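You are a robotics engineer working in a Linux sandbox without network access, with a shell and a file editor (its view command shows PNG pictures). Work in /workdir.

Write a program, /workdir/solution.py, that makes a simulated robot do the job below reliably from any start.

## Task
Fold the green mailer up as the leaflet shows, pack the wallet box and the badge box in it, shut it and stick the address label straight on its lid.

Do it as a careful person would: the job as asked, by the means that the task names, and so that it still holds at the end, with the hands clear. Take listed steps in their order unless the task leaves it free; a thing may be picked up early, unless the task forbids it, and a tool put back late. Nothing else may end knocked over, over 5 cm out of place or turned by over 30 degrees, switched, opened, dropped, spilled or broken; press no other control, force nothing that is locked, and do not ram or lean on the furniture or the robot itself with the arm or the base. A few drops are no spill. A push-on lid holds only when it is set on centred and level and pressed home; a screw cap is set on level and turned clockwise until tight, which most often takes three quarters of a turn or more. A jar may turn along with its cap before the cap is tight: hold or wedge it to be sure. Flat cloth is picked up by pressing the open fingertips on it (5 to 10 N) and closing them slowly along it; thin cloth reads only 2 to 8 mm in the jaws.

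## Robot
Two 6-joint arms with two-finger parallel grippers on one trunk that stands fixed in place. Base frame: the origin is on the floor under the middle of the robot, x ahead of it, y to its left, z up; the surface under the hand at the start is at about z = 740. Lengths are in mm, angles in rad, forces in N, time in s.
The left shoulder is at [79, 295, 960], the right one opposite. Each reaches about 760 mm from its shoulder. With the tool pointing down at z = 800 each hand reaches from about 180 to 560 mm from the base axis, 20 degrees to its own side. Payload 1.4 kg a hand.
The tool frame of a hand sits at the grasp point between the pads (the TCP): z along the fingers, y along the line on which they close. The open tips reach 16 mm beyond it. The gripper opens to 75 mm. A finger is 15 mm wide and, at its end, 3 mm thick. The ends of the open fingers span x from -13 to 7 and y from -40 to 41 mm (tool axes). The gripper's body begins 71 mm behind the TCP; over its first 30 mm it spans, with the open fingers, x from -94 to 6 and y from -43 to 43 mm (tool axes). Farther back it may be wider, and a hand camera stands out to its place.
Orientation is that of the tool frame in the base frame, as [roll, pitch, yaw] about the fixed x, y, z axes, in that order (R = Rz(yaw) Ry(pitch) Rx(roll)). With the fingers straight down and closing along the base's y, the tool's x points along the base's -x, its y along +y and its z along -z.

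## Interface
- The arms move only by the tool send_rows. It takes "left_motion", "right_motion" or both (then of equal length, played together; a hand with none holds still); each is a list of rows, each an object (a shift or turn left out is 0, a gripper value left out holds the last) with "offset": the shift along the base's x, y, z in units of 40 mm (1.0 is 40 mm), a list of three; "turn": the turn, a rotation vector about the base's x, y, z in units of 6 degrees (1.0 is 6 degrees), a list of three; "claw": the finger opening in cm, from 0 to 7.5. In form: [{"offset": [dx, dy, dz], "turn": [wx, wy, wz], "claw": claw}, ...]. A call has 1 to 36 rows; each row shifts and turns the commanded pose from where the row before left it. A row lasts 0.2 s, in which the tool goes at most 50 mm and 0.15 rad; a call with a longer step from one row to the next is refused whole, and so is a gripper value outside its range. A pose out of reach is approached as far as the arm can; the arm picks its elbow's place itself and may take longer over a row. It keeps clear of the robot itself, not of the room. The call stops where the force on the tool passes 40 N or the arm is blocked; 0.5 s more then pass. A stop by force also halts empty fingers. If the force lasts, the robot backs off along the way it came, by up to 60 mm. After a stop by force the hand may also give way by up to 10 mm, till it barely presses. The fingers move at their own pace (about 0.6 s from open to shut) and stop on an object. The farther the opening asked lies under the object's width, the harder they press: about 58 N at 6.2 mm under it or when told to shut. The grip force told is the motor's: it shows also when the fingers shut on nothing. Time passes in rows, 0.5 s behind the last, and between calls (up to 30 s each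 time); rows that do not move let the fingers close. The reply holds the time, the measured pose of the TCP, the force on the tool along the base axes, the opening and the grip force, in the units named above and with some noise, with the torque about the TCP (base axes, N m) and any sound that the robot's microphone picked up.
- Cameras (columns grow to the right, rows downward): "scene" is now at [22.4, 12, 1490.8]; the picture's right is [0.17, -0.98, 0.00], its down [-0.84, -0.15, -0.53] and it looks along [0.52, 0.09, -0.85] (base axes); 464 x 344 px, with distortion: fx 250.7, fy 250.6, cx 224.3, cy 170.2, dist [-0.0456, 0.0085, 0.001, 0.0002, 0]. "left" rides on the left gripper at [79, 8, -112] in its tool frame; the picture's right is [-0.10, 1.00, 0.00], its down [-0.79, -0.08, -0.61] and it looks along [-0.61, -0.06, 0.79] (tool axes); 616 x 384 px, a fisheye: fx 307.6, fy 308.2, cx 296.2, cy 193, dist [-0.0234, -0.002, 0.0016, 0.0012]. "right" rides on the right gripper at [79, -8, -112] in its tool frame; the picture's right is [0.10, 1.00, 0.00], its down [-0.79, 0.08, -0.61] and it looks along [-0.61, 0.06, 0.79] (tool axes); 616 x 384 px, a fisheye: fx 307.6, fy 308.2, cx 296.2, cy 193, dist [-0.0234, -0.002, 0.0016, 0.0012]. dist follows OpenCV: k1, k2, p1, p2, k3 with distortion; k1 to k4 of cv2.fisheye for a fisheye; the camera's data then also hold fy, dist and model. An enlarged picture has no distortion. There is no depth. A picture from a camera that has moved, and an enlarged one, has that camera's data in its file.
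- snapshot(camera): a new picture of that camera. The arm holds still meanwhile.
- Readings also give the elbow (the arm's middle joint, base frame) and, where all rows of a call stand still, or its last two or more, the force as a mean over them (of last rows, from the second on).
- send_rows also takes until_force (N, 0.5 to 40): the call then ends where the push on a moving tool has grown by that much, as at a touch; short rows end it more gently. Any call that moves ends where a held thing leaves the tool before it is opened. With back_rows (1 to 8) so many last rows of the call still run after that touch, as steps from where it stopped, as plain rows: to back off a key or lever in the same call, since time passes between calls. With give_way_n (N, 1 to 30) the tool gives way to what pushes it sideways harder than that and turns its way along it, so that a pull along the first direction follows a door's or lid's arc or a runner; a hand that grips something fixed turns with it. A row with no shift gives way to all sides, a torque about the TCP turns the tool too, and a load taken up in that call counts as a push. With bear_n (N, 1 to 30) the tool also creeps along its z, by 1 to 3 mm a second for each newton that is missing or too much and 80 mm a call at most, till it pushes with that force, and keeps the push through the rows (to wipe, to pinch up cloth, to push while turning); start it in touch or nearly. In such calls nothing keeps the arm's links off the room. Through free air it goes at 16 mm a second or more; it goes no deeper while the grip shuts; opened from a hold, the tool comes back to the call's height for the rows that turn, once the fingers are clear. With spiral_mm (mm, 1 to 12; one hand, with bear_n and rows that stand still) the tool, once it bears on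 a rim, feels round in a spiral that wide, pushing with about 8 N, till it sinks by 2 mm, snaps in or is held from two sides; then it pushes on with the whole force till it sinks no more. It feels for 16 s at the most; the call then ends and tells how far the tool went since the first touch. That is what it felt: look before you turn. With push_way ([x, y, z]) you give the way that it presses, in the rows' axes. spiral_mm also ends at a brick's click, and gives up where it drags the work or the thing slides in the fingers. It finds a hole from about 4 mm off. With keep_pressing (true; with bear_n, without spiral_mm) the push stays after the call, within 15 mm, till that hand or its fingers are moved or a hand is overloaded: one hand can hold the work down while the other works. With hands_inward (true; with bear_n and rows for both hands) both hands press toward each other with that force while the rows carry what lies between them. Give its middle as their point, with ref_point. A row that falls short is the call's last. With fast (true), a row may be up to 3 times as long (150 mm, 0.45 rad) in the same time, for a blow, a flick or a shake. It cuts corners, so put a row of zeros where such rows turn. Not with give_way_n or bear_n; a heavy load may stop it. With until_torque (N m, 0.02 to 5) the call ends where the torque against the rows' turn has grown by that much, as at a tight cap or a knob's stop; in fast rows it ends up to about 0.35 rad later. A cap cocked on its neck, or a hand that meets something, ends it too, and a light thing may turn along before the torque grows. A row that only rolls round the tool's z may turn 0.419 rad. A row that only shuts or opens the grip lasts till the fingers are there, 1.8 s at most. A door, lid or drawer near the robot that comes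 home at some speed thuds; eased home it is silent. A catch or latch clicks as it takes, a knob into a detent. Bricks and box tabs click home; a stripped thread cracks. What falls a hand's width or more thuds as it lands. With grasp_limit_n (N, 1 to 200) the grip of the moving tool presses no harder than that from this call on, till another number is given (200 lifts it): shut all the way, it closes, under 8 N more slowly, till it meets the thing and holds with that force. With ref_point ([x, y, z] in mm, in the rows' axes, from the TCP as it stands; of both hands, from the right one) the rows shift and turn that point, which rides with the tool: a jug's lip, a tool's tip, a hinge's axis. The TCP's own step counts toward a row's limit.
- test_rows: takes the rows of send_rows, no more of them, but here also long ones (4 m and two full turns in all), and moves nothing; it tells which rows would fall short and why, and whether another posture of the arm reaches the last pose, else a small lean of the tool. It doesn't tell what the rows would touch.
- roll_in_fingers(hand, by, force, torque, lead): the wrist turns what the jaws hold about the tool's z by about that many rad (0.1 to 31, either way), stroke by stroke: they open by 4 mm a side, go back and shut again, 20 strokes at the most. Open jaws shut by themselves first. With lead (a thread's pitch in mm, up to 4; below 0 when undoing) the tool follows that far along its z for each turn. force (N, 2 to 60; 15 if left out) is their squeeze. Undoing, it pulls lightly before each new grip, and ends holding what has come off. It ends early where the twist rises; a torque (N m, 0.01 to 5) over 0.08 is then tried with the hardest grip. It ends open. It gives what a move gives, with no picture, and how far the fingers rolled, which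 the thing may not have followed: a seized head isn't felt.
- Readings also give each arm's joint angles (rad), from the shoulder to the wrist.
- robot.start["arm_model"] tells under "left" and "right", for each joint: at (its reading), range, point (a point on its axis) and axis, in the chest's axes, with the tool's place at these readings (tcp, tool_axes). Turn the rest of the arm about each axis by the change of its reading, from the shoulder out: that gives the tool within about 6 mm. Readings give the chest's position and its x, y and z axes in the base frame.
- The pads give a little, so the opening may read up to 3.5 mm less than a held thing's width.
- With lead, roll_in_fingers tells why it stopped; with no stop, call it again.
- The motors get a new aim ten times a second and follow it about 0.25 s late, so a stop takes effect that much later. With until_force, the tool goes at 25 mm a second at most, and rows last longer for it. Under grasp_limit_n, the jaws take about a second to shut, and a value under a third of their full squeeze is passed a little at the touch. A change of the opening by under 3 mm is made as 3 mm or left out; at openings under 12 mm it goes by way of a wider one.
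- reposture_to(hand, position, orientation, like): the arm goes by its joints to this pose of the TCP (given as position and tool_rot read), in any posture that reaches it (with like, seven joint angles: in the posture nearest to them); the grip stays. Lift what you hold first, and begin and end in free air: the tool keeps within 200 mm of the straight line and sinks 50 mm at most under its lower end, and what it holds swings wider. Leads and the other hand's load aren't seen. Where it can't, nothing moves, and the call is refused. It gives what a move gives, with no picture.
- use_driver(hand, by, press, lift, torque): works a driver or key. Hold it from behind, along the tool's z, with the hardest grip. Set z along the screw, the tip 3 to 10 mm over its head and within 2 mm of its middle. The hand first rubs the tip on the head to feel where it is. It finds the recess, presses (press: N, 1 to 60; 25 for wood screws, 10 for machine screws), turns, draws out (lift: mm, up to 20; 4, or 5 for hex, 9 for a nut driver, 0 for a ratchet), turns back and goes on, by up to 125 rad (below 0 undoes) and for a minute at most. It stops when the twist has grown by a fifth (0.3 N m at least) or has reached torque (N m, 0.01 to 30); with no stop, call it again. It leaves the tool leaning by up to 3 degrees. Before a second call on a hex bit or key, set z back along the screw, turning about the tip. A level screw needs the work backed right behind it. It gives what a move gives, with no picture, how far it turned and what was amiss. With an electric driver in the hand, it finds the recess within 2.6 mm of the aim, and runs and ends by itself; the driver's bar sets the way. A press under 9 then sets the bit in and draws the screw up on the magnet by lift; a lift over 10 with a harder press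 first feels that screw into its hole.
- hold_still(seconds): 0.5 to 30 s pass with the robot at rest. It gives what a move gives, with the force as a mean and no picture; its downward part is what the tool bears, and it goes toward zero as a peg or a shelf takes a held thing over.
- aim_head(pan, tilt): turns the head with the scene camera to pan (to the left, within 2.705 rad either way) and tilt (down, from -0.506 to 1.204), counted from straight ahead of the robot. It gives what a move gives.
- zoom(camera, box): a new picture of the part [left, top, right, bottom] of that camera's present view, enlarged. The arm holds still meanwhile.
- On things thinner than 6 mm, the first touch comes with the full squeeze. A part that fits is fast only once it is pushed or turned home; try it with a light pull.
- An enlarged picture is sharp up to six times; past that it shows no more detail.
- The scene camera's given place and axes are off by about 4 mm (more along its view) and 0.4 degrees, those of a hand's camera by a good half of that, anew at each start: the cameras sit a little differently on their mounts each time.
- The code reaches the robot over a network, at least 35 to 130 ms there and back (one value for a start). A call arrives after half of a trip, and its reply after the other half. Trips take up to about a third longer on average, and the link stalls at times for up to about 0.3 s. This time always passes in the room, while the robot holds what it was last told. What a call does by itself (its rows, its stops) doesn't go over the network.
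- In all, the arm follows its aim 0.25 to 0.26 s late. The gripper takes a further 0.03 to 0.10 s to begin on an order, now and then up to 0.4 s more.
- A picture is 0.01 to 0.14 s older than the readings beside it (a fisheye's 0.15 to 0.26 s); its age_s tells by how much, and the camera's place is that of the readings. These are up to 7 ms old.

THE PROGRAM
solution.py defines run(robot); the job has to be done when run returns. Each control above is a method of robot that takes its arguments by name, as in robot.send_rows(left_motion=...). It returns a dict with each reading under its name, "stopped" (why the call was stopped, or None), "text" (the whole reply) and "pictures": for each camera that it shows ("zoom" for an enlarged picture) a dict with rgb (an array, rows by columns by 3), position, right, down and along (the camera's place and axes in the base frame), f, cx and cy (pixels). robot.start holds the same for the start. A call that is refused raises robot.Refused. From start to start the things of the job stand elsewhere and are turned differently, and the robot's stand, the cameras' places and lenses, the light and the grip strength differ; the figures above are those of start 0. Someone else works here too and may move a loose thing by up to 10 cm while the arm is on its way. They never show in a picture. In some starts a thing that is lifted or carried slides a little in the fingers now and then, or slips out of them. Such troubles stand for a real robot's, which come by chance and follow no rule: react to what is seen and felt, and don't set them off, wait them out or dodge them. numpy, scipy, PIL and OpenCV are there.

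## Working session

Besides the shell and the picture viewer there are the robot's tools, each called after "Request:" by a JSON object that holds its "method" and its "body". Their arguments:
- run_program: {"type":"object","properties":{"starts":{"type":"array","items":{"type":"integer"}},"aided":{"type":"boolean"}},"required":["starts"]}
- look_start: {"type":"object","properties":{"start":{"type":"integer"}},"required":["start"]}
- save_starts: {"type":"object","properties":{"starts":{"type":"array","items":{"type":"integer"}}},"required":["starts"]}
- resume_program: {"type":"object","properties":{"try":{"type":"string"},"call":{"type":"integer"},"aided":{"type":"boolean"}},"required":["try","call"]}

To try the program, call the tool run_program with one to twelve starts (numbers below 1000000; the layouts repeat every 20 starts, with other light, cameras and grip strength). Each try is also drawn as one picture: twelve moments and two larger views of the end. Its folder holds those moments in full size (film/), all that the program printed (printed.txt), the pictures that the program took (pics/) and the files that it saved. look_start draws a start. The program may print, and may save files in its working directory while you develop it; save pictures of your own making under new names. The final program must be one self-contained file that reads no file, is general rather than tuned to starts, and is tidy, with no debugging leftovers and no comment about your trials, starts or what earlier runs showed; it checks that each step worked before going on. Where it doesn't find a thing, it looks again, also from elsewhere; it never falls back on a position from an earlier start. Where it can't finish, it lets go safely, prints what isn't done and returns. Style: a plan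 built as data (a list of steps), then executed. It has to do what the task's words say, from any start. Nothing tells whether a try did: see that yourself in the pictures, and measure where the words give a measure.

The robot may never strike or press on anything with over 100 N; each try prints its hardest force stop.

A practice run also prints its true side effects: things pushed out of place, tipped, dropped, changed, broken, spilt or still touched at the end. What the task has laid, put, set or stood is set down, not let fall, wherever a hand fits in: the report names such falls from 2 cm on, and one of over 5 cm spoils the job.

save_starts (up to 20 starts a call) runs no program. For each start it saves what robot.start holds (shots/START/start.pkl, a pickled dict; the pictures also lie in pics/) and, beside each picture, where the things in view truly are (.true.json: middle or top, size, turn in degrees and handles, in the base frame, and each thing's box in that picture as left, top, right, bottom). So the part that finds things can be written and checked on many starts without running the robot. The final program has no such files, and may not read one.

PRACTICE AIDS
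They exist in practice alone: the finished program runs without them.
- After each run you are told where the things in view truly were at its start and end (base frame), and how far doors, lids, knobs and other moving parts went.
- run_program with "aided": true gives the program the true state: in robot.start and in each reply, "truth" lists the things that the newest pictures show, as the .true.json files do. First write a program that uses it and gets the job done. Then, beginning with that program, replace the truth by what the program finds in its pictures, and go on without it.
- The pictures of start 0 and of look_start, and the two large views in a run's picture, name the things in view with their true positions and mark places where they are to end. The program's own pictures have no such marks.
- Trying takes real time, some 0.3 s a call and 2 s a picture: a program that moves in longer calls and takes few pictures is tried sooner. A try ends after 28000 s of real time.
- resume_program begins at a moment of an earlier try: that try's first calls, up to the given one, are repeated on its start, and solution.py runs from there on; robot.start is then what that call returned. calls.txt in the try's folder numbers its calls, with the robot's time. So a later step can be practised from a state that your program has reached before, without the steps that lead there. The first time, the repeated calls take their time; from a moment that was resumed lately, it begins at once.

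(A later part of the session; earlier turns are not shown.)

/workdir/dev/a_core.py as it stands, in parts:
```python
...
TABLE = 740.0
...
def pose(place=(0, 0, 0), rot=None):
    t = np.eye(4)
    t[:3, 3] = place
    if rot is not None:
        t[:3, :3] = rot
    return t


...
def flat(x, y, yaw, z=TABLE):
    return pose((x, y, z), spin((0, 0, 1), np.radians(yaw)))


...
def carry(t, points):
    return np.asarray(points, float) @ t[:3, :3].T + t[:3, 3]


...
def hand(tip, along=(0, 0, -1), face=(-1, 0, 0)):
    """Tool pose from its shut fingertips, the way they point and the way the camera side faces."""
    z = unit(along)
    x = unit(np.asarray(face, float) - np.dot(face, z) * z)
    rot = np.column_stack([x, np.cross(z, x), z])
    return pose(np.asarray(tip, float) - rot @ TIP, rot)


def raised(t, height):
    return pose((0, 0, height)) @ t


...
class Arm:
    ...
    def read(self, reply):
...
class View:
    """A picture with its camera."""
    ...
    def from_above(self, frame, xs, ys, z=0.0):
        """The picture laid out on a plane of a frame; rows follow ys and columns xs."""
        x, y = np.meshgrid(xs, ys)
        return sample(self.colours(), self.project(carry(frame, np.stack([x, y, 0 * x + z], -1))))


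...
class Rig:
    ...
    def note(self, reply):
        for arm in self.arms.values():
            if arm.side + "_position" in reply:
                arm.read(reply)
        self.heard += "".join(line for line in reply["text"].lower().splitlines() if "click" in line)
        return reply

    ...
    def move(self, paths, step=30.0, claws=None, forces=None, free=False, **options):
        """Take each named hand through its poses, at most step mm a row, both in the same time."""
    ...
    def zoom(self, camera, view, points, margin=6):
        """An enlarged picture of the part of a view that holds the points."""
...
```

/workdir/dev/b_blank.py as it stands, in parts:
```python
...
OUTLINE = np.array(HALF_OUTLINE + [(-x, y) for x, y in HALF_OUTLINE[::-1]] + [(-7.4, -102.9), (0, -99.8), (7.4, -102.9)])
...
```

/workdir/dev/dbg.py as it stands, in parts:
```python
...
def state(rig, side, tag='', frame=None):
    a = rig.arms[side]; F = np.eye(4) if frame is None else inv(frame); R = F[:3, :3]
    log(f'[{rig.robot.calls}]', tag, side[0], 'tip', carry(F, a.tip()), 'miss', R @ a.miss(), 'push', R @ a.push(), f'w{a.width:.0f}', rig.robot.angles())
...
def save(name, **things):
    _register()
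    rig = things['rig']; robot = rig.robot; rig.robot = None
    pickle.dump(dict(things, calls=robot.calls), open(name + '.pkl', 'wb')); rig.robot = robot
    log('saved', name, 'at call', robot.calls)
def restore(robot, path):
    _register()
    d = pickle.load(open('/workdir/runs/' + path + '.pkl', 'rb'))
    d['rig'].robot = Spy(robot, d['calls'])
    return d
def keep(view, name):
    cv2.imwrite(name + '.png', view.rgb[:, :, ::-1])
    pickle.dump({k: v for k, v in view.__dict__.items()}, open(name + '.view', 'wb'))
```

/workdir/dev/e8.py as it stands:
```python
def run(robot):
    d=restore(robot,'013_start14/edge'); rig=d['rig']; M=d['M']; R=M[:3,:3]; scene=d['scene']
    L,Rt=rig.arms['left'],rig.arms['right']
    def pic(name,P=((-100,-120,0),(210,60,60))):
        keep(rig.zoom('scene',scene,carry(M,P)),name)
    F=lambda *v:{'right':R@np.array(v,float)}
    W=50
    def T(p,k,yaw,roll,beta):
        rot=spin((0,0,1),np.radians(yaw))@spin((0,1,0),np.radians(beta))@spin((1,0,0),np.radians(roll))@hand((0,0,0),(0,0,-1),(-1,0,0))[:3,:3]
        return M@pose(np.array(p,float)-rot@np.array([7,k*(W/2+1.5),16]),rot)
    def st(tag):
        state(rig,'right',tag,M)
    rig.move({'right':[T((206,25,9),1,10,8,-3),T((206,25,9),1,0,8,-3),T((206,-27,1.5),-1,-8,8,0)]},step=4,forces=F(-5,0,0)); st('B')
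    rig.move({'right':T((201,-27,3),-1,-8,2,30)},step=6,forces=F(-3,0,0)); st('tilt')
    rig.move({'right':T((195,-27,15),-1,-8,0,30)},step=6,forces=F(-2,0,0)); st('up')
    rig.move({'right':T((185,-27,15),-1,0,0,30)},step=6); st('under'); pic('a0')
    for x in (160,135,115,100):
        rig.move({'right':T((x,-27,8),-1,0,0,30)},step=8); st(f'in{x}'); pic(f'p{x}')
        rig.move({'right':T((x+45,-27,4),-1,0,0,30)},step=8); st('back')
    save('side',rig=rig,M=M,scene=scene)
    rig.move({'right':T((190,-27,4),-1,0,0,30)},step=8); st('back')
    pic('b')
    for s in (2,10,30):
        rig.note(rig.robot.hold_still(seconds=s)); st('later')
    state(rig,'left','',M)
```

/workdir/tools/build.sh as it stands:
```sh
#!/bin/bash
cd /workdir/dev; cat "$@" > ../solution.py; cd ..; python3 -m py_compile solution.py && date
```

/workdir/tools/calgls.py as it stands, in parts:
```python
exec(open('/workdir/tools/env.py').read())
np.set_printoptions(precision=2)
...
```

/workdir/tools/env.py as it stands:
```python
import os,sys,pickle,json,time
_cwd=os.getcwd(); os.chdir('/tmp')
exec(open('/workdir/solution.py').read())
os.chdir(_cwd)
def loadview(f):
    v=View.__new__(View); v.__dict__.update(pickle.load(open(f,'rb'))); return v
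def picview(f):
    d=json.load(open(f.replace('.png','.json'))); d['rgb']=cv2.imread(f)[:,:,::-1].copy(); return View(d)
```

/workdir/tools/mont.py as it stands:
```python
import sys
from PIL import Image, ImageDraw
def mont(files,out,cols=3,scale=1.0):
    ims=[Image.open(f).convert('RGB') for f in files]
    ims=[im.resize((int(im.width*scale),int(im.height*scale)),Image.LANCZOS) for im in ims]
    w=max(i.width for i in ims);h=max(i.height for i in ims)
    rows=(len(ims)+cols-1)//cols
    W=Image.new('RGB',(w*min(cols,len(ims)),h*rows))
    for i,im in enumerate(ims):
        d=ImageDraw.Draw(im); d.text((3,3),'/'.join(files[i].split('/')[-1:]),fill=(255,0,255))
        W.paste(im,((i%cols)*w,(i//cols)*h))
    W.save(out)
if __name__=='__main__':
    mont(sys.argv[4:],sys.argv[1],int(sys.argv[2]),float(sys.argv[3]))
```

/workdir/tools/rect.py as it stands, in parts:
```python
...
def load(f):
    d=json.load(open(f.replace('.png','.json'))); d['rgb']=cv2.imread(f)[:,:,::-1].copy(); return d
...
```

Request:
{"method": "resume_program", "body": {"try": "013_start14", "call": 36, "aided": true}}

```text
start 14: the program crashed; ended at 80 s after 12 calls; force stops 1, the hardest at 41 N; side effects: none; picture: runs/014_start14/film.png
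truly, at the start (base frame, mm): green mailer middle [406.0, 57.0, 741.0], turned -88.0 degrees; wallet box middle [450.0, 349.0, 749.0], turned -94.0 degrees; green mailer inside top [410.0, 58.0, 743.0], turned -88.0 degrees; badge box middle [563.0, 351.0, 748.0], turned -160.0 degrees; address label middle [511.0, -311.0, 815.0], turned -75.0 degrees; green mailer right front ear middle [331.0, -48.0, 741.0], turned to -0.0 degrees (shut 90.0, open 0.0); green mailer front wall middle [326.0, 54.0, 741.0], turned to 0.0 degrees (shut 90.0, open 0.0); green mailer right outer wall middle [410.0, -56.0, 741.0], turned to -0.0 degrees (shut 90.0, open 0.0); green mailer right wall top middle [412.0, -88.0, 741.0], turned to -0.0 degrees (shut 90.0, open 0.0); green mailer right inner wall middle [413.0, -120.0, 741.0], turned to -0.0 degrees (shut 90.0, open 0.0); green mailer right back ear middle [490.0, -42.0, 741.0], turned to 0.0 degrees (shut 90.0, open 0.0); green mailer left front ear middle [323.0, 157.0, 741.0], turned to -0.0 degrees (shut 90.0, open 0.0); green mailer back wall middle [487.0, 60.0, 741.0], turned to -0.0 degrees (shut 90.0, open 0.0); green mailer left outer wall middle [402.0, 170.0, 741.0], turned to -0.0 degrees (shut 90.0, open 0.0); green mailer left wall top middle [401.0, 203.0, 741.0], turned to -0.0 degrees (shut 90.0, open 0.0); green mailer right lid wing middle [570.0, -30.0, 741.0], turned to 0.0 degrees (shut 90.0, open 0.0)
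truly, at the end (base frame, mm): green mailer middle [411.0, 72.0, 742.0], turned -87.0 degrees; wallet box middle [450.0, 349.0, 749.0], turned -94.0 degrees; green mailer inside top [415.0, 72.0, 743.0], turned -87.0 degrees; badge box middle [563.0, 351.0, 748.0], turned -160.0 degrees; address label middle [511.0, -311.0, 815.0], turned -75.0 degrees; green mailer right inner wall middle [421.0, -106.0, 744.0], turned to 1.0 degrees (shut 90.0, open 0.0); green mailer left outer wall middle [404.0, 185.0, 742.0], turned to 0.0 degrees (shut 90.0, open 0.0); green mailer right wall top middle [419.0, -74.0, 742.0], turned to 0.8 degrees (shut 90.0, open 0.0); green mailer left front ear middle [326.0, 170.0, 742.0], turned to 0.0 degrees (shut 90.0, open 0.0); green mailer left wall top middle [403.0, 217.0, 742.0], turned to 0.0 degrees (shut 90.0, open 0.0); green mailer front wall middle [330.0, 67.0, 742.0], turned to 0.0 degrees (shut 90.0, open 0.0); green mailer left back ear middle [484.0, 178.0, 742.0], turned to 0.0 degrees (shut 90.0, open 0.0); green mailer right outer wall middle [417.0, -41.0, 742.0], turned to 0.7 degrees (shut 90.0, open 0.0); green mailer back wall middle [492.0, 76.0, 742.0], turned to 0.0 degrees (shut 90.0, open 0.0); green mailer left inner wall middle [401.0, 249.0, 742.0], turned to 0.0 degrees (shut 90.0, open 0.0); green mailer right front ear middle [337.0, -35.0, 742.0], turned to -0.0 degrees (shut 90.0, open 0.0)
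truly, parts that move: green mailer right front ear turns from 90 (shut) to 0 (open) degrees: -0 at the start, -0 to -0 on the way, -0 at the end; green mailer front wall turns from 90 (shut) to 0 (open) degrees: 0 at the start, 0 to 0 on the way, 0 at the end; green mailer right outer wall turns from 90 (shut) to 0 (open) degrees: -0 at the start, -0 to 3.6 on the way, 0.7 at the end; green mailer right wall top turns from 90 (shut) to 0 (open) degrees: -0 at the start, -0 to 6.6 on the way, 0.8 at the end; green mailer right inner wall turns from 90 (shut) to 0 (open) degrees: -0 at the start, -0 to 6.9 on the way, 1 at the end; green mailer right back ear turns from 90 (shut) to 0 (open) degrees: 0 at the start, 0 to 0 on the way, 0 at the end; green mailer left front ear turns from 90 (shut) to 0 (open) degrees: -0 at the start, -0 to -0 on the way, 0 at the end; green mailer back wall turns from 90 (shut) to 0 (open) degrees: -0 at the start, -0 to -0 on the way, 0 at the end
Traceback (most recent call last):
  File "solution.py", line 644, in run
    rig.move({'right':T((x,-27,8),-1,0,0,30)},step=8); st(f'in{x}'); pic(f'p{x}')
    ~~~~~~~~^^^^^^^^^^^^^^^^^^^^^^^^^^^^^^^^^^^^^^^^^
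  File "solution.py", line 340, in move
    raise Trouble("a move was cut short: " + str(reply["stopped"] or "out of reach"))
sol.Trouble: a move was cut short: stopped in row 9 (right hand): the force on the tool passed its limit at 41 N (the readings are from after the stop); the commanded pose is now the measured one
```

```bash
cd /workdir/runs/014_start14 && cat log.txt | sed 's/M=.*//' ; python3 ../../tools/mont.py /tmp/m.png 3 0.8 a0.png p160.png p135.png p115.png p100.png b.png
```

```text
[37] B r tip [214.9  -3.7   5.8] miss [ 0.2  1.9 -0.6] push [-5.1  0.3 -0.4] w50 RIW=1.9 ROW=2.2 RWT=2.1 
[38] tilt r tip [212.7  -5.2   2.8] miss [-2.8  3.7 -1.7] push [-4.7  1.8 -1.7] w50 RIW=2.1 ROW=3.5 RWT=2.5 
[39] up r tip [210.5  -5.8  10.1] miss [-7.1  4.4  2.1] push [-4.   0.2 -0.8] w50 RIW=5.9 ROW=3.6 RWT=6.3 
[40] under r tip [207.3  -4.9   5.4] miss [-17.5   4.4   6.9] push [-5.6  0.8 -1.9] w50 RIW=6.1 ROW=1.4 RWT=6.3 
[42] in160 r tip [204.   -2.8   3.1] miss [-39.2   2.3   2.1] push [-15.2   5.2 -13.2] w49 RIW=6.9 RWT=6.6 
[44] back r tip [208.3  -3.4   2.7] miss [ 1.5  2.9 -1.4] push [0.1 0.  0.1] w50 RIW=2.7 ROW=2.3 RWT=2.8 
[45] in135 r tip [200.4  -0.3   2.4] miss [-60.6  -0.2   2.8] push [-19.5   6.1 -12.9] w49 RIW=5.1 RWT=4.5 
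[47] back r tip [203.4   0.7   2.3] miss [-18.6  -1.2  -1.1] push [-6.   0.4 -3.4] w50 RIW=3.1 ROW=1.7 RWT=3.2 
   ! 48 ['stopped in row 9 (right hand): the force on the tool passed its limit at 41 N (the readings are from after the stop); the commanded pose is now the measured one']Traceback (most recent call last):
  File "/workdir/runs/014_start14/../../tools/mont.py", line 14, in <module>
    mont(sys.argv[4:],sys.argv[1],int(sys.argv[2]),float(sys.argv[3]))
    ~~~~^^^^^^^^^^^^^^^^^^^^^^^^^^^^^^^^^^^^^^^^^^^^^^^^^^^^^^^^^^^^^^
  File "/workdir/runs/014_start14/../../tools/mont.py", line 4, in mont
    ims=[Image.open(f).convert('RGB') for f in files]
         ~~~~~~~~~~^^^
    fp = builtins.open(filename, "rb")
FileNotFoundError: [Errno 2] No such file or directory: 'p115.png'
```

View /tmp/m.png

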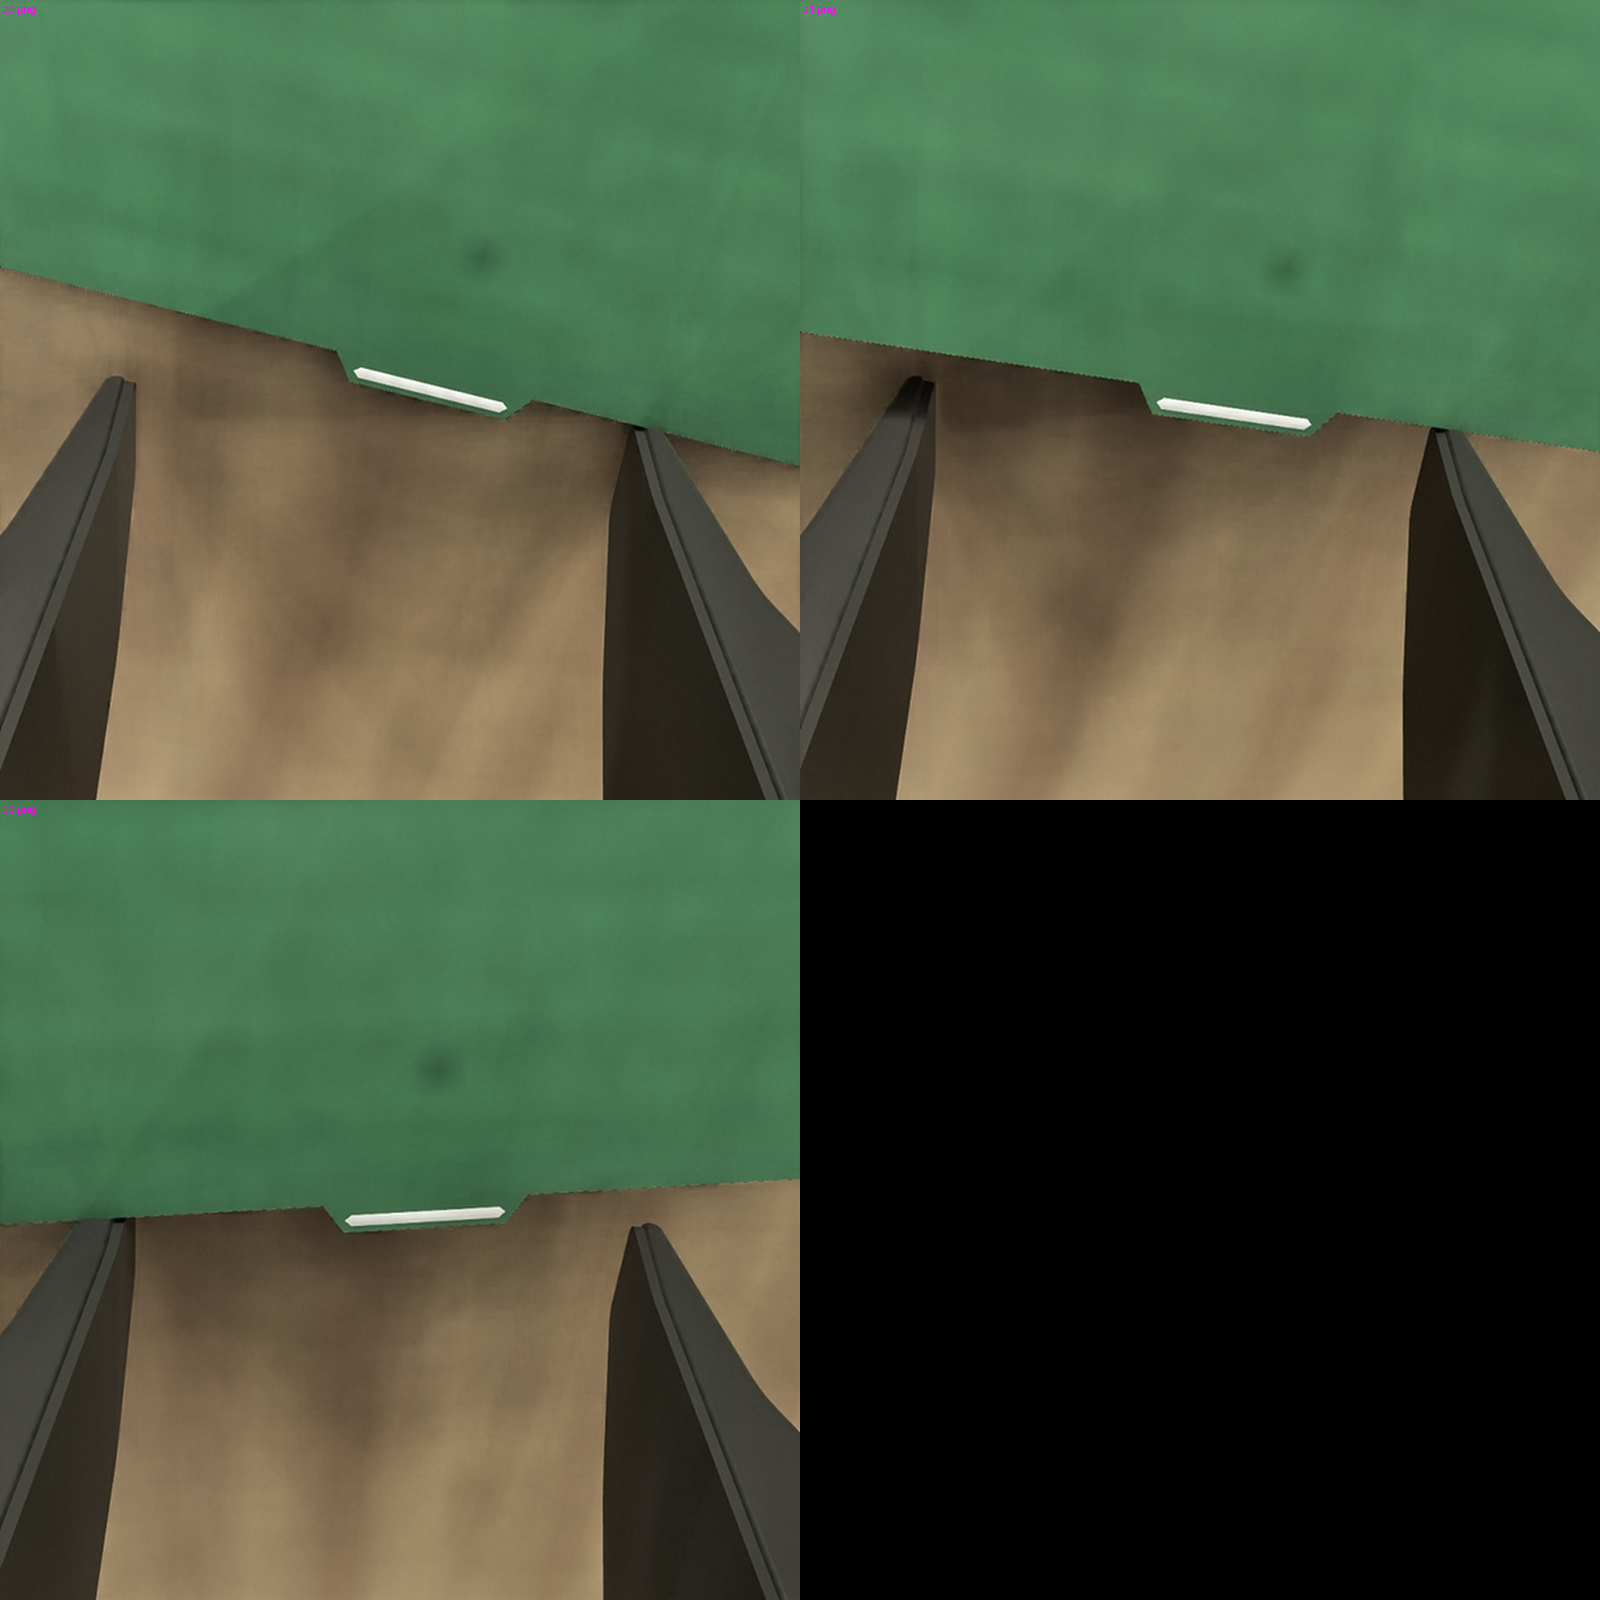

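```bash
cd /workdir && python3 - <<'EOF'
s=open('dev/e8.py').read()
i=s.index("    rig.move({'right':T((201,-27,3)"); j=s.index("    save('side'")
s=s[:i]+'''    rig.move({'right':T((202,-27,6),-1,-8,2,30)},step=6,forces=F(-3,0,0)); st('tilt')
    rig.move({'right':[T((199,-27,20),-1,-8,0,35),T((192,-27,38),-1,-4,0,40)]},step=6,forces=F(-2,0,0)); st('up')
    rig.move({'right':T((170,-27,38),-1,0,0,40)},step=6); st('under'); pic('a0')
    for x,h in ((150,38),(125,38),(105,40),(85,45)):
        rig.move({'right':T((x,-27,h),-1,0,0,35)},step=8); st(f'in{x}'); pic(f'p{x}')
        rig.move({'right':T((x+45,-27,5),-1,0,0,30)},step=8); st('back')
'''+s[j:]
open('dev/e8.py','w').write(s)
s=open('tools/mont.py').read().replace("def mont(files,out,cols=3,scale=1.0):\n","def mont(files,out,cols=3,scale=1.0):\n    import os; files=[f for f in files if os.path.exists(f)]\n    if not files: return Image.new('RGB',(8,8)).save(out)\n")
open('tools/mont.py','w').write(s)
EOF
tools/build.sh a_core.py b_blank.py dbg.py cal_dev.py e8.py
```

```text
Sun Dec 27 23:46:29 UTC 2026
```

Request:
{"method": "resume_program", "body": {"try": "013_start14", "call": 36, "aided": true}}

```text
start 14: the program ran to its end; ended at 135 s after 22 calls; force stops 0; side effects: order box is still touched; picture: runs/015_start14/film.png
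truly, at the start (base frame, mm): green mailer middle [406.0, 57.0, 741.0], turned -88.0 degrees; wallet box middle [450.0, 349.0, 749.0], turned -94.0 degrees; green mailer inside top [410.0, 58.0, 743.0], turned -88.0 degrees; badge box middle [563.0, 351.0, 748.0], turned -160.0 degrees; address label middle [511.0, -311.0, 815.0], turned -75.0 degrees; green mailer right front ear middle [331.0, -48.0, 741.0], turned to -0.0 degrees (shut 90.0, open 0.0); green mailer front wall middle [326.0, 54.0, 741.0], turned to 0.0 degrees (shut 90.0, open 0.0); green mailer right outer wall middle [410.0, -56.0, 741.0], turned to -0.0 degrees (shut 90.0, open 0.0); green mailer right wall top middle [412.0, -88.0, 741.0], turned to -0.0 degrees (shut 90.0, open 0.0); green mailer right inner wall middle [413.0, -120.0, 741.0], turned to -0.0 degrees (shut 90.0, open 0.0); green mailer right back ear middle [490.0, -42.0, 741.0], turned to 0.0 degrees (shut 90.0, open 0.0); green mailer left front ear middle [323.0, 157.0, 741.0], turned to -0.0 degrees (shut 90.0, open 0.0); green mailer back wall middle [487.0, 60.0, 741.0], turned to -0.0 degrees (shut 90.0, open 0.0); green mailer left outer wall middle [402.0, 170.0, 741.0], turned to -0.0 degrees (shut 90.0, open 0.0); green mailer left wall top middle [401.0, 203.0, 741.0], turned to -0.0 degrees (shut 90.0, open 0.0); green mailer right lid wing middle [570.0, -30.0, 741.0], turned to 0.0 degrees (shut 90.0, open 0.0)
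truly, at the end (base frame, mm): green mailer middle [407.0, 58.0, 741.0], turned -87.0 degrees; wallet box middle [450.0, 349.0, 749.0], turned -94.0 degrees; green mailer inside top [411.0, 58.0, 743.0], turned -87.0 degrees; badge box middle [563.0, 351.0, 748.0], turned -160.0 degrees; address label middle [511.0, -311.0, 815.0], turned -75.0 degrees; green mailer left outer wall middle [402.0, 171.0, 742.0], turned to 0.0 degrees (shut 90.0, open 0.0); green mailer right inner wall middle [414.0, -95.0, 804.0], turned to 3.4 degrees (shut 90.0, open 0.0); green mailer right wall top middle [413.0, -75.0, 780.0], turned to 9.3 degrees (shut 90.0, open 0.0); green mailer left front ear middle [323.0, 157.0, 742.0], turned to 0.0 degrees (shut 90.0, open 0.0); green mailer left wall top middle [401.0, 204.0, 742.0], turned to -0.0 degrees (shut 90.0, open 0.0); green mailer left back ear middle [482.0, 164.0, 742.0], turned to 0.0 degrees (shut 90.0, open 0.0); green mailer right outer wall middle [412.0, -49.0, 760.0], turned to 37.3 degrees (shut 90.0, open 0.0); green mailer front wall middle [327.0, 54.0, 742.0], turned to 0.0 degrees (shut 90.0, open 0.0); green mailer back wall middle [488.0, 62.0, 741.0], turned to 0.0 degrees (shut 90.0, open 0.0); green mailer left inner wall middle [399.0, 236.0, 742.0], turned to -0.0 degrees (shut 90.0, open 0.0); green mailer right back ear middle [491.0, -41.0, 742.0], turned to -0.0 degrees (shut 90.0, open 0.0)
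truly, parts that move: green mailer right front ear turns from 90 (shut) to 0 (open) degrees: -0 at the start, -0 to -0 on the way, -0 at the end; green mailer front wall turns from 90 (shut) to 0 (open) degrees: 0 at the start, 0 to 0 on the way, 0 at the end; green mailer right outer wall turns from 90 (shut) to 0 (open) degrees: -0 at the start, -0 to 81.3 on the way, 37.3 at the end; green mailer right wall top turns from 90 (shut) to 0 (open) degrees: -0 at the start, -0 to 23 on the way, 9.3 at the end; green mailer right inner wall turns from 90 (shut) to 0 (open) degrees: -0 at the start, -0 to 12.3 on the way, 3.4 at the end; green mailer right back ear turns from 90 (shut) to 0 (open) degrees: 0 at the start, 0 to 0 on the way, -0 at the end; green mailer left front ear turns from 90 (shut) to 0 (open) degrees: -0 at the start, -0 to -0 on the way, 0 at the end; green mailer back wall turns from 90 (shut) to 0 (open) degrees: -0 at the start, -0 to -0 on the way, 0 at the end
```

```bash
cd /workdir/runs/015_start14 && cat log.txt | sed 's/M=.*//' ; python3 ../../tools/mont.py /tmp/m.png 3 0.8 a0.png p150.png p125.png p105.png p85.png b.png
```

```text
[37] B r tip [214.9  -3.7   5.8] miss [ 0.2  1.9 -0.6] push [-5.1  0.3 -0.4] w50 RIW=1.9 ROW=2.2 RWT=2.1 
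[38] tilt r tip [212.7  -5.5   3.1] miss [-1.9  4.   0.9] push [-3.4  1.3 -0.2] w50 RIW=2.1 ROW=3.5 RWT=2.4 
[39] up r tip [200.6  -1.   33.1] miss [-2.5  0.2  1.4] push [-1.3 -0.   0.5] w50 RIW=8.6 ROW=12.1 RWT=9.5 
[40] under r tip [179.    2.2  33.9] miss [-4.8 -2.7  0.6] push [-2.   0.  -0.9] w50 RIW=11.0 ROW=17.6 RWT=12.0 
[42] in150 r tip [158.5  -0.4  33.2] miss [-4.  -0.1  1.7] push [-0.9  0.3 -0.7] w50 RIW=12.3 ROW=20.5 RWT=23.0 
[44] back r tip [197.8   1.6   3.2] miss [ 2.  -2.1 -0.9] push [ 0.5  0.  -0. ] w50 RIW=3.4 ROW=6.1 RWT=9.4 
[45] in125 r tip [136.7  -2.9  28.8] miss [-7.2  2.4  6. ] push [-2.   0.1  0.4] w50 RIW=5.2 ROW=37.1 RWT=15.0 
[47] back r tip [171.7  -4.8   3. ] miss [ 3.1  4.3 -0.8] push [1.  0.1 0.3] w50 RIW=4.5 ROW=18.2 RWT=11.0 
[48] in105 r tip [115.7   3.1  35. ] miss [-6.2 -3.6  1.8] push [-2.4  0.4 -0.3] w50 RIW=3.2 ROW=57.2 RWT=9.3 
[50] back r tip [152.3  -4.1   3.9] miss [ 2.4  3.6 -1.6] push [ 0.5  0.2 -0.5] w50 RIW=3.8 ROW=27.8 RWT=10.2 
[51] in85 r tip [97.1  3.2 38.2] miss [-7.6 -3.7  3.6] push [-2.5  0.2  0.1] w50 RIW=3.4 ROW=81.3 RWT=9.3 
[53] back r tip [132.5  -4.2   3.3] miss [ 2.3  3.7 -1. ] push [ 0.3  0.3 -0.7] w50 RIW=3.4 ROW=37.4 RWT=9.3 
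saved side at call 53
[54] back r tip [192.8   1.    5.3] miss [ 1.9 -1.5 -4.1] push [-0.  -0.  -0.1] w50 RIW=3.4 ROW=37.4 RWT=9.3 
[56] later r tip [193.6   1.5   5.5] miss [ 1.1 -2.  -4.3] push [-0.  -0.  -0.1] w50 RIW=3.4 ROW=37.4 RWT=9.3 
[57] later r tip [194.1   2.3   5.5] miss [ 0.6 -2.8 -4.3] push [-0.  -0.  -0.1] w50 RIW=3.4 ROW=37.4 RWT=9.3 
[58] later r tip [195.4   3.9   4.6] miss [-0.6 -4.4 -3.4] push [-0.  -0.  -0.1] w50 RIW=3.4 ROW=37.3 RWT=9.3 
[58]  l tip [-58.4  -7.2   2.8] miss [3.4 7.2 0.2] push [  1.6   0.3 -16.1] w0 RIW=3.4 ROW=37.3 RWT=9.3 
```

View /tmp/m.png

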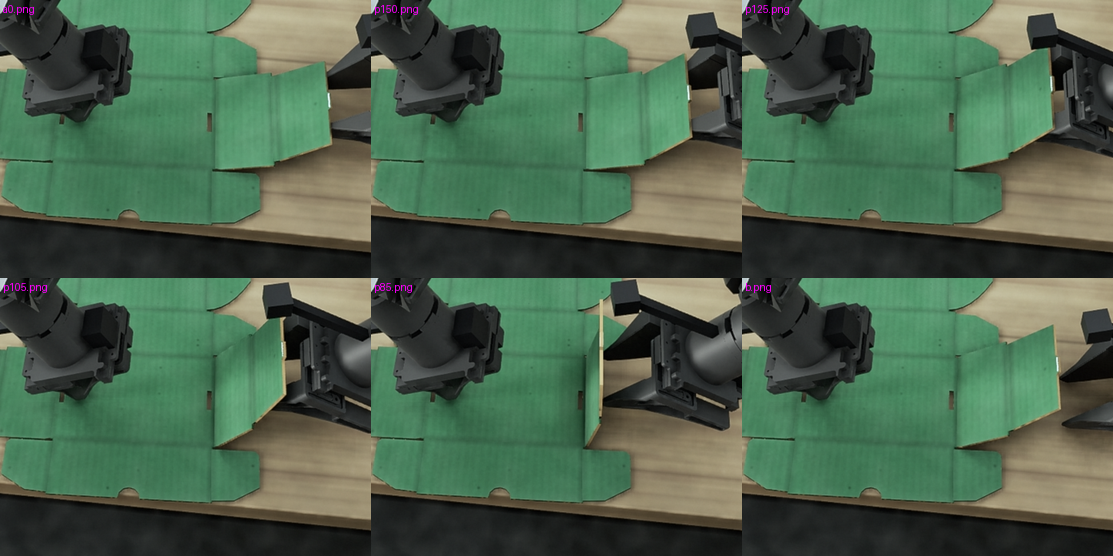

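```bash
cd /workdir
cat > dev/e9.py <<'EOF'
def run(robot):
    d=restore(robot,'015_start14/side'); rig=d['rig']; M=d['M']; R=M[:3,:3]; scene=d['scene']
    L,Rt=rig.arms['left'],rig.arms['right']
    def H(tip,along=(0,0,-1),face=(0,-1,0)): return M@hand(tip,along,face)
    def pic(name,P=((-100,-120,0),(210,60,60))):
        keep(rig.zoom('scene',scene,carry(M,P)),name)
    def st(tag): state(rig,'right',tag,M)
    rig.move({'left':raised(L.aim,20)},step=10,free=True)
    hold=H((-68,0,3),(0.9,0,-1))
    rig.move({'left':[raised(hold,20),raised(hold,8)]},free=True)
    rig.move({'left':hold},step=4,forces={'left':np.array([0,0,-14.])}); state(rig,'left','hold',M)
    al=(-1,0,-1)
    rig.move({'right':[pose(R@[50,0,20])@Rt.aim,H((170,0,25),al),H((135,0,20),al)]},claws={'right':0},free=True); st('pre')
    def arc(a,r=50):
        t=np.radians(a); p=np.array([83+r*np.cos(t)+4*np.sin(t),0,1.5+r*np.sin(t)-4*np.cos(t)])
        e=np.radians(max(45,(a-50)*0.8))
        return H(p,(-np.cos(e),0,-np.sin(e)))
    for top,wait in ((90,0),(90,10),(90,30),(120,0),(120,10),(145,0),(170,0),(170,10)):
        t=np.radians(top)
        rig.move({'right':[arc(a) for a in np.linspace(35,top,8)]},step=12,forces={'right':R@np.array([-np.sin(t),0,np.cos(t)])*1.5}); st(f'top{top}')
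        if wait: rig.note(rig.robot.hold_still(seconds=wait)); st(f'wait{wait}'); pic(f'p{top}')
        rig.move({'right':[arc(a) for a in np.linspace(top,30,8)]},step=12); st('   back')
    pic('b'); rig.note(rig.robot.hold_still(seconds=30)); st('later')
    save('side',rig=rig,M=M,scene=scene)
EOF
tools/build.sh a_core.py b_blank.py dbg.py cal_dev.py e9.py
```

```text
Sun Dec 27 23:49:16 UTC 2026
```

Request:
{"method": "resume_program", "body": {"try": "015_start14", "call": 53, "aided": true}}

```text
start 14: the program ran to its end; ended at 243 s after 30 calls; force stops 0; side effects: order box is still touched; picture: runs/016_start14/film.png
truly, at the start (base frame, mm): green mailer middle [406.0, 57.0, 741.0], turned -88.0 degrees; wallet box middle [450.0, 349.0, 749.0], turned -94.0 degrees; green mailer inside top [410.0, 58.0, 743.0], turned -88.0 degrees; badge box middle [563.0, 351.0, 748.0], turned -160.0 degrees; address label middle [511.0, -311.0, 815.0], turned -75.0 degrees; green mailer right front ear middle [331.0, -48.0, 741.0], turned to -0.0 degrees (shut 90.0, open 0.0); green mailer front wall middle [326.0, 54.0, 741.0], turned to 0.0 degrees (shut 90.0, open 0.0); green mailer right outer wall middle [410.0, -56.0, 741.0], turned to -0.0 degrees (shut 90.0, open 0.0); green mailer right wall top middle [412.0, -88.0, 741.0], turned to -0.0 degrees (shut 90.0, open 0.0); green mailer right inner wall middle [413.0, -120.0, 741.0], turned to -0.0 degrees (shut 90.0, open 0.0); green mailer right back ear middle [490.0, -42.0, 741.0], turned to 0.0 degrees (shut 90.0, open 0.0); green mailer left front ear middle [323.0, 157.0, 741.0], turned to -0.0 degrees (shut 90.0, open 0.0); green mailer back wall middle [487.0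, 60.0, 741.0], turned to -0.0 degrees (shut 90.0, open 0.0); green mailer left outer wall middle [402.0, 170.0, 741.0], turned to -0.0 degrees (shut 90.0, open 0.0); green mailer left wall top middle [401.0, 203.0, 741.0], turned to -0.0 degrees (shut 90.0, open 0.0); green mailer right lid wing middle [570.0, -30.0, 741.0], turned to 0.0 degrees (shut 90.0, open 0.0)
truly, at the end (base frame, mm): green mailer middle [407.0, 58.0, 741.0], turned -87.0 degrees; wallet box middle [450.0, 349.0, 749.0], turned -94.0 degrees; green mailer inside top [411.0, 58.0, 743.0], turned -87.0 degrees; address label middle [511.0, -311.0, 815.0], turned -75.0 degrees; green mailer left outer wall middle [402.0, 171.0, 742.0], turned to 0.0 degrees (shut 90.0, open 0.0); green mailer right outer wall middle [411.0, -29.0, 771.0], turned to 83.4 degrees (shut 90.0, open 0.0); green mailer right wall top middle [411.0, -32.0, 804.0], turned to 9.2 degrees (shut 90.0, open 0.0); green mailer left wall top middle [401.0, 204.0, 742.0], turned to -0.0 degrees (shut 90.0, open 0.0); green mailer left front ear middle [323.0, 157.0, 742.0], turned to 0.0 degrees (shut 90.0, open 0.0); green mailer left back ear middle [482.0, 164.0, 742.0], turned to 0.0 degrees (shut 90.0, open 0.0); green mailer right inner wall middle [411.0, -29.0, 835.0], turned to 3.3 degrees (shut 90.0, open 0.0); green mailer right front ear middle [332.0, -48.0, 742.0], turned to -0.0 degrees (shut 90.0, open 0.0); green mailer right back ear middle [491.0, -41.0, 742.0], turned to -0.0 degrees (shut 90.0, open 0.0); green mailer left inner wall middle [399.0, 236.0, 742.0], turned to -0.0 degrees (shut 90.0, open 0.0); green mailer front wall middle [327.0, 54.0, 742.0], turned to 0.0 degrees (shut 90.0, open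 0.0); green mailer back wall middle [488.0, 62.0, 741.0], turned to 0.0 degrees (shut 90.0, open 0.0)
truly, parts that move: green mailer right front ear turns from 90 (shut) to 0 (open) degrees: -0 at the start, -0 to -0 on the way, -0 at the end; green mailer front wall turns from 90 (shut) to 0 (open) degrees: 0 at the start, 0 to 0 on the way, 0 at the end; green mailer right outer wall turns from 90 (shut) to 0 (open) degrees: -0 at the start, -0 to 140.5 on the way, 83.4 at the end; green mailer right wall top turns from 90 (shut) to 0 (open) degrees: -0 at the start, -0 to 23 on the way, 9.2 at the end; green mailer right inner wall turns from 90 (shut) to 0 (open) degrees: -0 at the start, -0 to 12.3 on the way, 3.3 at the end; green mailer right back ear turns from 90 (shut) to 0 (open) degrees: 0 at the start, 0 to 0 on the way, -0 at the end; green mailer left front ear turns from 90 (shut) to 0 (open) degrees: -0 at the start, -0 to -0 on the way, 0 at the end; green mailer back wall turns from 90 (shut) to 0 (open) degrees: -0 at the start, -0 to -0 on the way, 0 at the end
```

```bash
cd /workdir/runs/016_start14 && cat log.txt | sed 's/M=.*//' ; python3 ../../tools/mont.py /tmp/m.png 4 0.8 p90.png p120.png p170.png b.png
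```

```text
[56] hold l tip [-74.3  -2.1   0.5] miss [6.3 2.1 2.5] push [  1.9  -0.3 -13.2] w0 RIW=3.4 ROW=37.3 RWT=9.3 
[57] pre r tip [137.8  -2.2  16.3] miss [-2.8  2.2  3.7] push [-1.   0.3 -0.7] w0 RIW=3.4 ROW=38.7 RWT=9.4 
[58] top90 r tip [84.1  6.1 51.9] miss [ 2.9 -6.1 -0.4] push [-0.6 -0.  -0.2] w0 RIW=3.5 ROW=93.5 RWT=9.5 
[59]    back r tip [128.8  -1.1  21.8] miss [-0.5  1.1  1.2] push [-0.2 -0.  -0.1] w0 RIW=3.5 ROW=43.8 RWT=9.5 
[60] top90 r tip [84.   4.8 51.6] miss [ 3.  -4.8 -0.1] push [-0.5  0.1 -0.1] w0 RIW=3.4 ROW=93.9 RWT=9.4 
[61] wait10 r tip [83.1  5.3 52.7] miss [ 3.9 -5.3 -1.2] push [-0.4  0.  -0.2] w0 RIW=3.4 ROW=94.7 RWT=9.4 
[63]    back r tip [128.9   0.1  22.3] miss [-0.6 -0.1  0.8] push [-0.1 -0.  -0.1] w0 RIW=3.4 ROW=53.4 RWT=9.4 
[64] top90 r tip [84.   5.  54.1] miss [ 3.  -5.  -2.6] push [-1.1  0.3 -0.4] w0 RIW=3.3 ROW=93.6 RWT=9.3 
[65] wait30 r tip [82.6  6.6 55.9] miss [ 4.4 -6.6 -4.4] push [-0.6  0.2 -0.2] w0 RIW=3.3 ROW=95.2 RWT=9.3 
[67]    back r tip [128.8  -1.5  22.2] miss [-0.5  1.5  0.8] push [-0.4  0.3 -0.2] w0 RIW=3.3 ROW=54.0 RWT=9.3 
[68] top120 r tip [62.8  0.6 45.7] miss [-1.3 -0.6  1.1] push [-0.6 -0.1 -0.6] w0 RIW=3.3 ROW=118.5 RWT=9.3 
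[69]    back r tip [128.1  -1.1  19.9] miss [0.2 1.1 3.1] push [0.1 0.  0.1] w0 RIW=3.3 ROW=60.5 RWT=9.3 
[70] top120 r tip [60.2  2.5 46.2] miss [ 1.3 -2.5  0.6] push [-0.2 -0.4 -0.4] w0 RIW=3.3 ROW=120.2 RWT=9.3 
[71] wait10 r tip [58.9  2.6 45.5] miss [ 2.5 -2.6  1.3] push [-0.2 -0.2 -0.3] w0 RIW=3.3 ROW=121.6 RWT=9.3 
[73]    back r tip [129.6  -1.4  20.7] miss [-1.3  1.4  2.3] push [-0.2  0.1 -0.1] w0 RIW=3.3 ROW=70.8 RWT=9.3 
[74] top145 r tip [50.1  1.5 33.4] miss [-5.7 -1.5  0. ] push [-0.6 -0.1 -0.9] w0 RIW=3.3 ROW=139.1 RWT=9.3 
[75]    back r tip [129.1  -1.4  19.1] miss [-0.8  1.4  3.9] push [-0.  0. -0.] w0 RIW=3.3 ROW=76.2 RWT=9.3 
[76] top170 r tip [48.6  3.4 31.5] miss [-14.2  -3.4 -17.4] push [-1.6 -0.3 -5.5] w0 RIW=3.3 ROW=140.5 RWT=9.2 
[77]    back r tip [129.   -3.1  22. ] miss [-0.7  3.1  1. ] push [-0.5 -0.1 -0.5] w0 RIW=3.3 ROW=80.6 RWT=9.2 
[78] top170 r tip [49.4  2.9 30.8] miss [-15.   -2.9 -16.7] push [-1.8  0.1 -4.7] w0 RIW=3.3 ROW=140.4 RWT=9.2 
[79] wait10 r tip [49.3  3.  31. ] miss [-14.8  -3.  -16.8] push [-1.8  0.  -4.8] w0 RIW=3.3 ROW=140.4 RWT=9.2 
[81]    back r tip [130.6  -1.3  20.8] miss [-2.3  1.3  2.3] push [-0.2  0.1 -0.1] w0 RIW=3.3 ROW=83.4 RWT=9.2 
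[83] later r tip [132.9  -1.3  19.4] miss [-4.6  1.3  3.6] push [-0.2  0.1 -0.1] w0 RIW=3.3 ROW=83.4 RWT=9.2 
saved side at call 83
```

View /tmp/m.png

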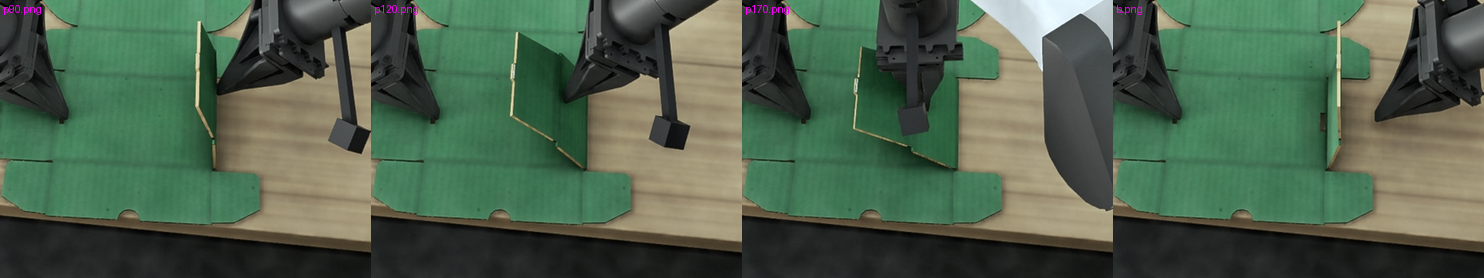

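```bash
cd /workdir
cat > /tmp/lay.py <<'EOF'
exec(open('/workdir/tools/env.py').read())
tiles=[]
for s in range(20):
    st=pickle.load(open(f'/workdir/shots/{s}/start.pkl','rb'))
    v=View(st['pictures']['scene'])
    c=3.2
    xs,ys=np.arange(0,900,c),np.arange(-700,700,c)
    im=np.nan_to_num(v.from_above(pose((0,0,TABLE)),xs,ys)).astype(np.uint8).transpose(1,0,2)[::-1,::-1].copy()
    P=lambda p:(int((700-p[1])/c),int((900-p[0])/c))
    T={}
    for cam in ('scene','left','right'):
        d=json.load(open(f'/workdir/shots/{s}/pics/000_{cam}.true.json'))
        for t in (d if isinstance(d,list) else d['things']): T[t['name']]=t
    def poly(F,pts,col): cv2.polylines(im,[np.array([P(p) for p in carry(F,np.c_[pts,np.zeros(len(pts))])])],True,col,1)
    rect=lambda a,b,o=0:np.array([[-a,-b+o],[a,-b+o],[a,b+o],[-a,b+o]])
    out=[s]
    for n,pts,col in (('green mailer',OUTLINE,(0,255,0)),('wallet box',rect(42,26),(255,0,255)),('badge box',rect(40,22),(255,255,0)),('address label',rect(60,59,40),(255,0,0))):
        if n in T: t=T[n]; poly(flat(*t['centre'][:2],t['yaw']),pts,col); out.append((int(t['centre'][0]),int(t['centre'][1]),int(t['yaw'])))
    print(*out)
    for x in (200,400,600): cv2.line(im,P((x,700)),P((x,-700)),(0,120,255),1)
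    cv2.line(im,P((0,0)),P((900,0)),(0,120,255),1)
    cv2.putText(im,str(s),(5,20),0,0.7,(255,255,255),2); tiles.append(im[20:-25])
cv2.imwrite('/tmp/m.png',np.vstack([np.hstack(tiles[i:i+4]) for i in range(0,20,4)])[:,:,::-1])
EOF
python3 /tmp/lay.py
```

```text
0 (420, 78, -69) (583, 266, -171) (429, 450, -175) (433, -249, -88)
1 (314, 115, -77) (412, 325, 123) (558, 371, -84) (452, -255, -61)
2 (255, -146, -81) (357, 123, 59) (496, 209, -73) (243, -499, -51)
3 (290, 157, -114) (346, 336, -107) (511, 352, -122) (512, -269, -122)
4 (284, 62, -70) (232, 290, -177) (345, 283, -5) (368, -330, -119)
5 (334, 62, -57) (323, 293, 141) (627, 306, -71) (329, -351, -79)
6 (367, -3, -54) (578, 182, -16) (296, 269, -9) (499, -291, -106)
7 (311, 195, -82) (584, 301, -42) (470, 484, 48) (529, -138, -94)
8 (450, 162, -56) (477, 414, 73) (601, 297, 120) (551, -137, -67)
9 (286, 32, -118) (440, 195, -117) (556, 253, -90) (446, -307, -52)
10 (395, 98, -80) (462, 361, -114) (577, 192, 124) (536, -343, -79)
11 (314, 54, -83) (418, 272, 104) (516, 305, -37) (551, -385, -122)
12 (448, 3, -117) (444, 290, -51) (615, 301, -106) (628, -310, -73)
13 (303, -37, -111) (372, 220, -3) (234, 401, -9) (316, -344, -80)
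14 (406, 57, -88) (450, 349, -94) (563, 351, -160) (511, -311, -75)
15 (342, -30, -109) (243, 250, -151) (469, 300, 67) (389, -404, -69)
16 (437, 49, -114) (462, 264, -164) (647, 156, 110) (406, -373, -111)
17 (338, -30, -52) (487, 214, -63) (380, 363, 32) (489, -280, -124)
18 (297, 59, -92) (376, 331, 87) (503, 321, 59) (407, -346, -126)
19 (259, 60, -118) (283, 255, -180) (442, 365, 154) (399, -271, -119)
```

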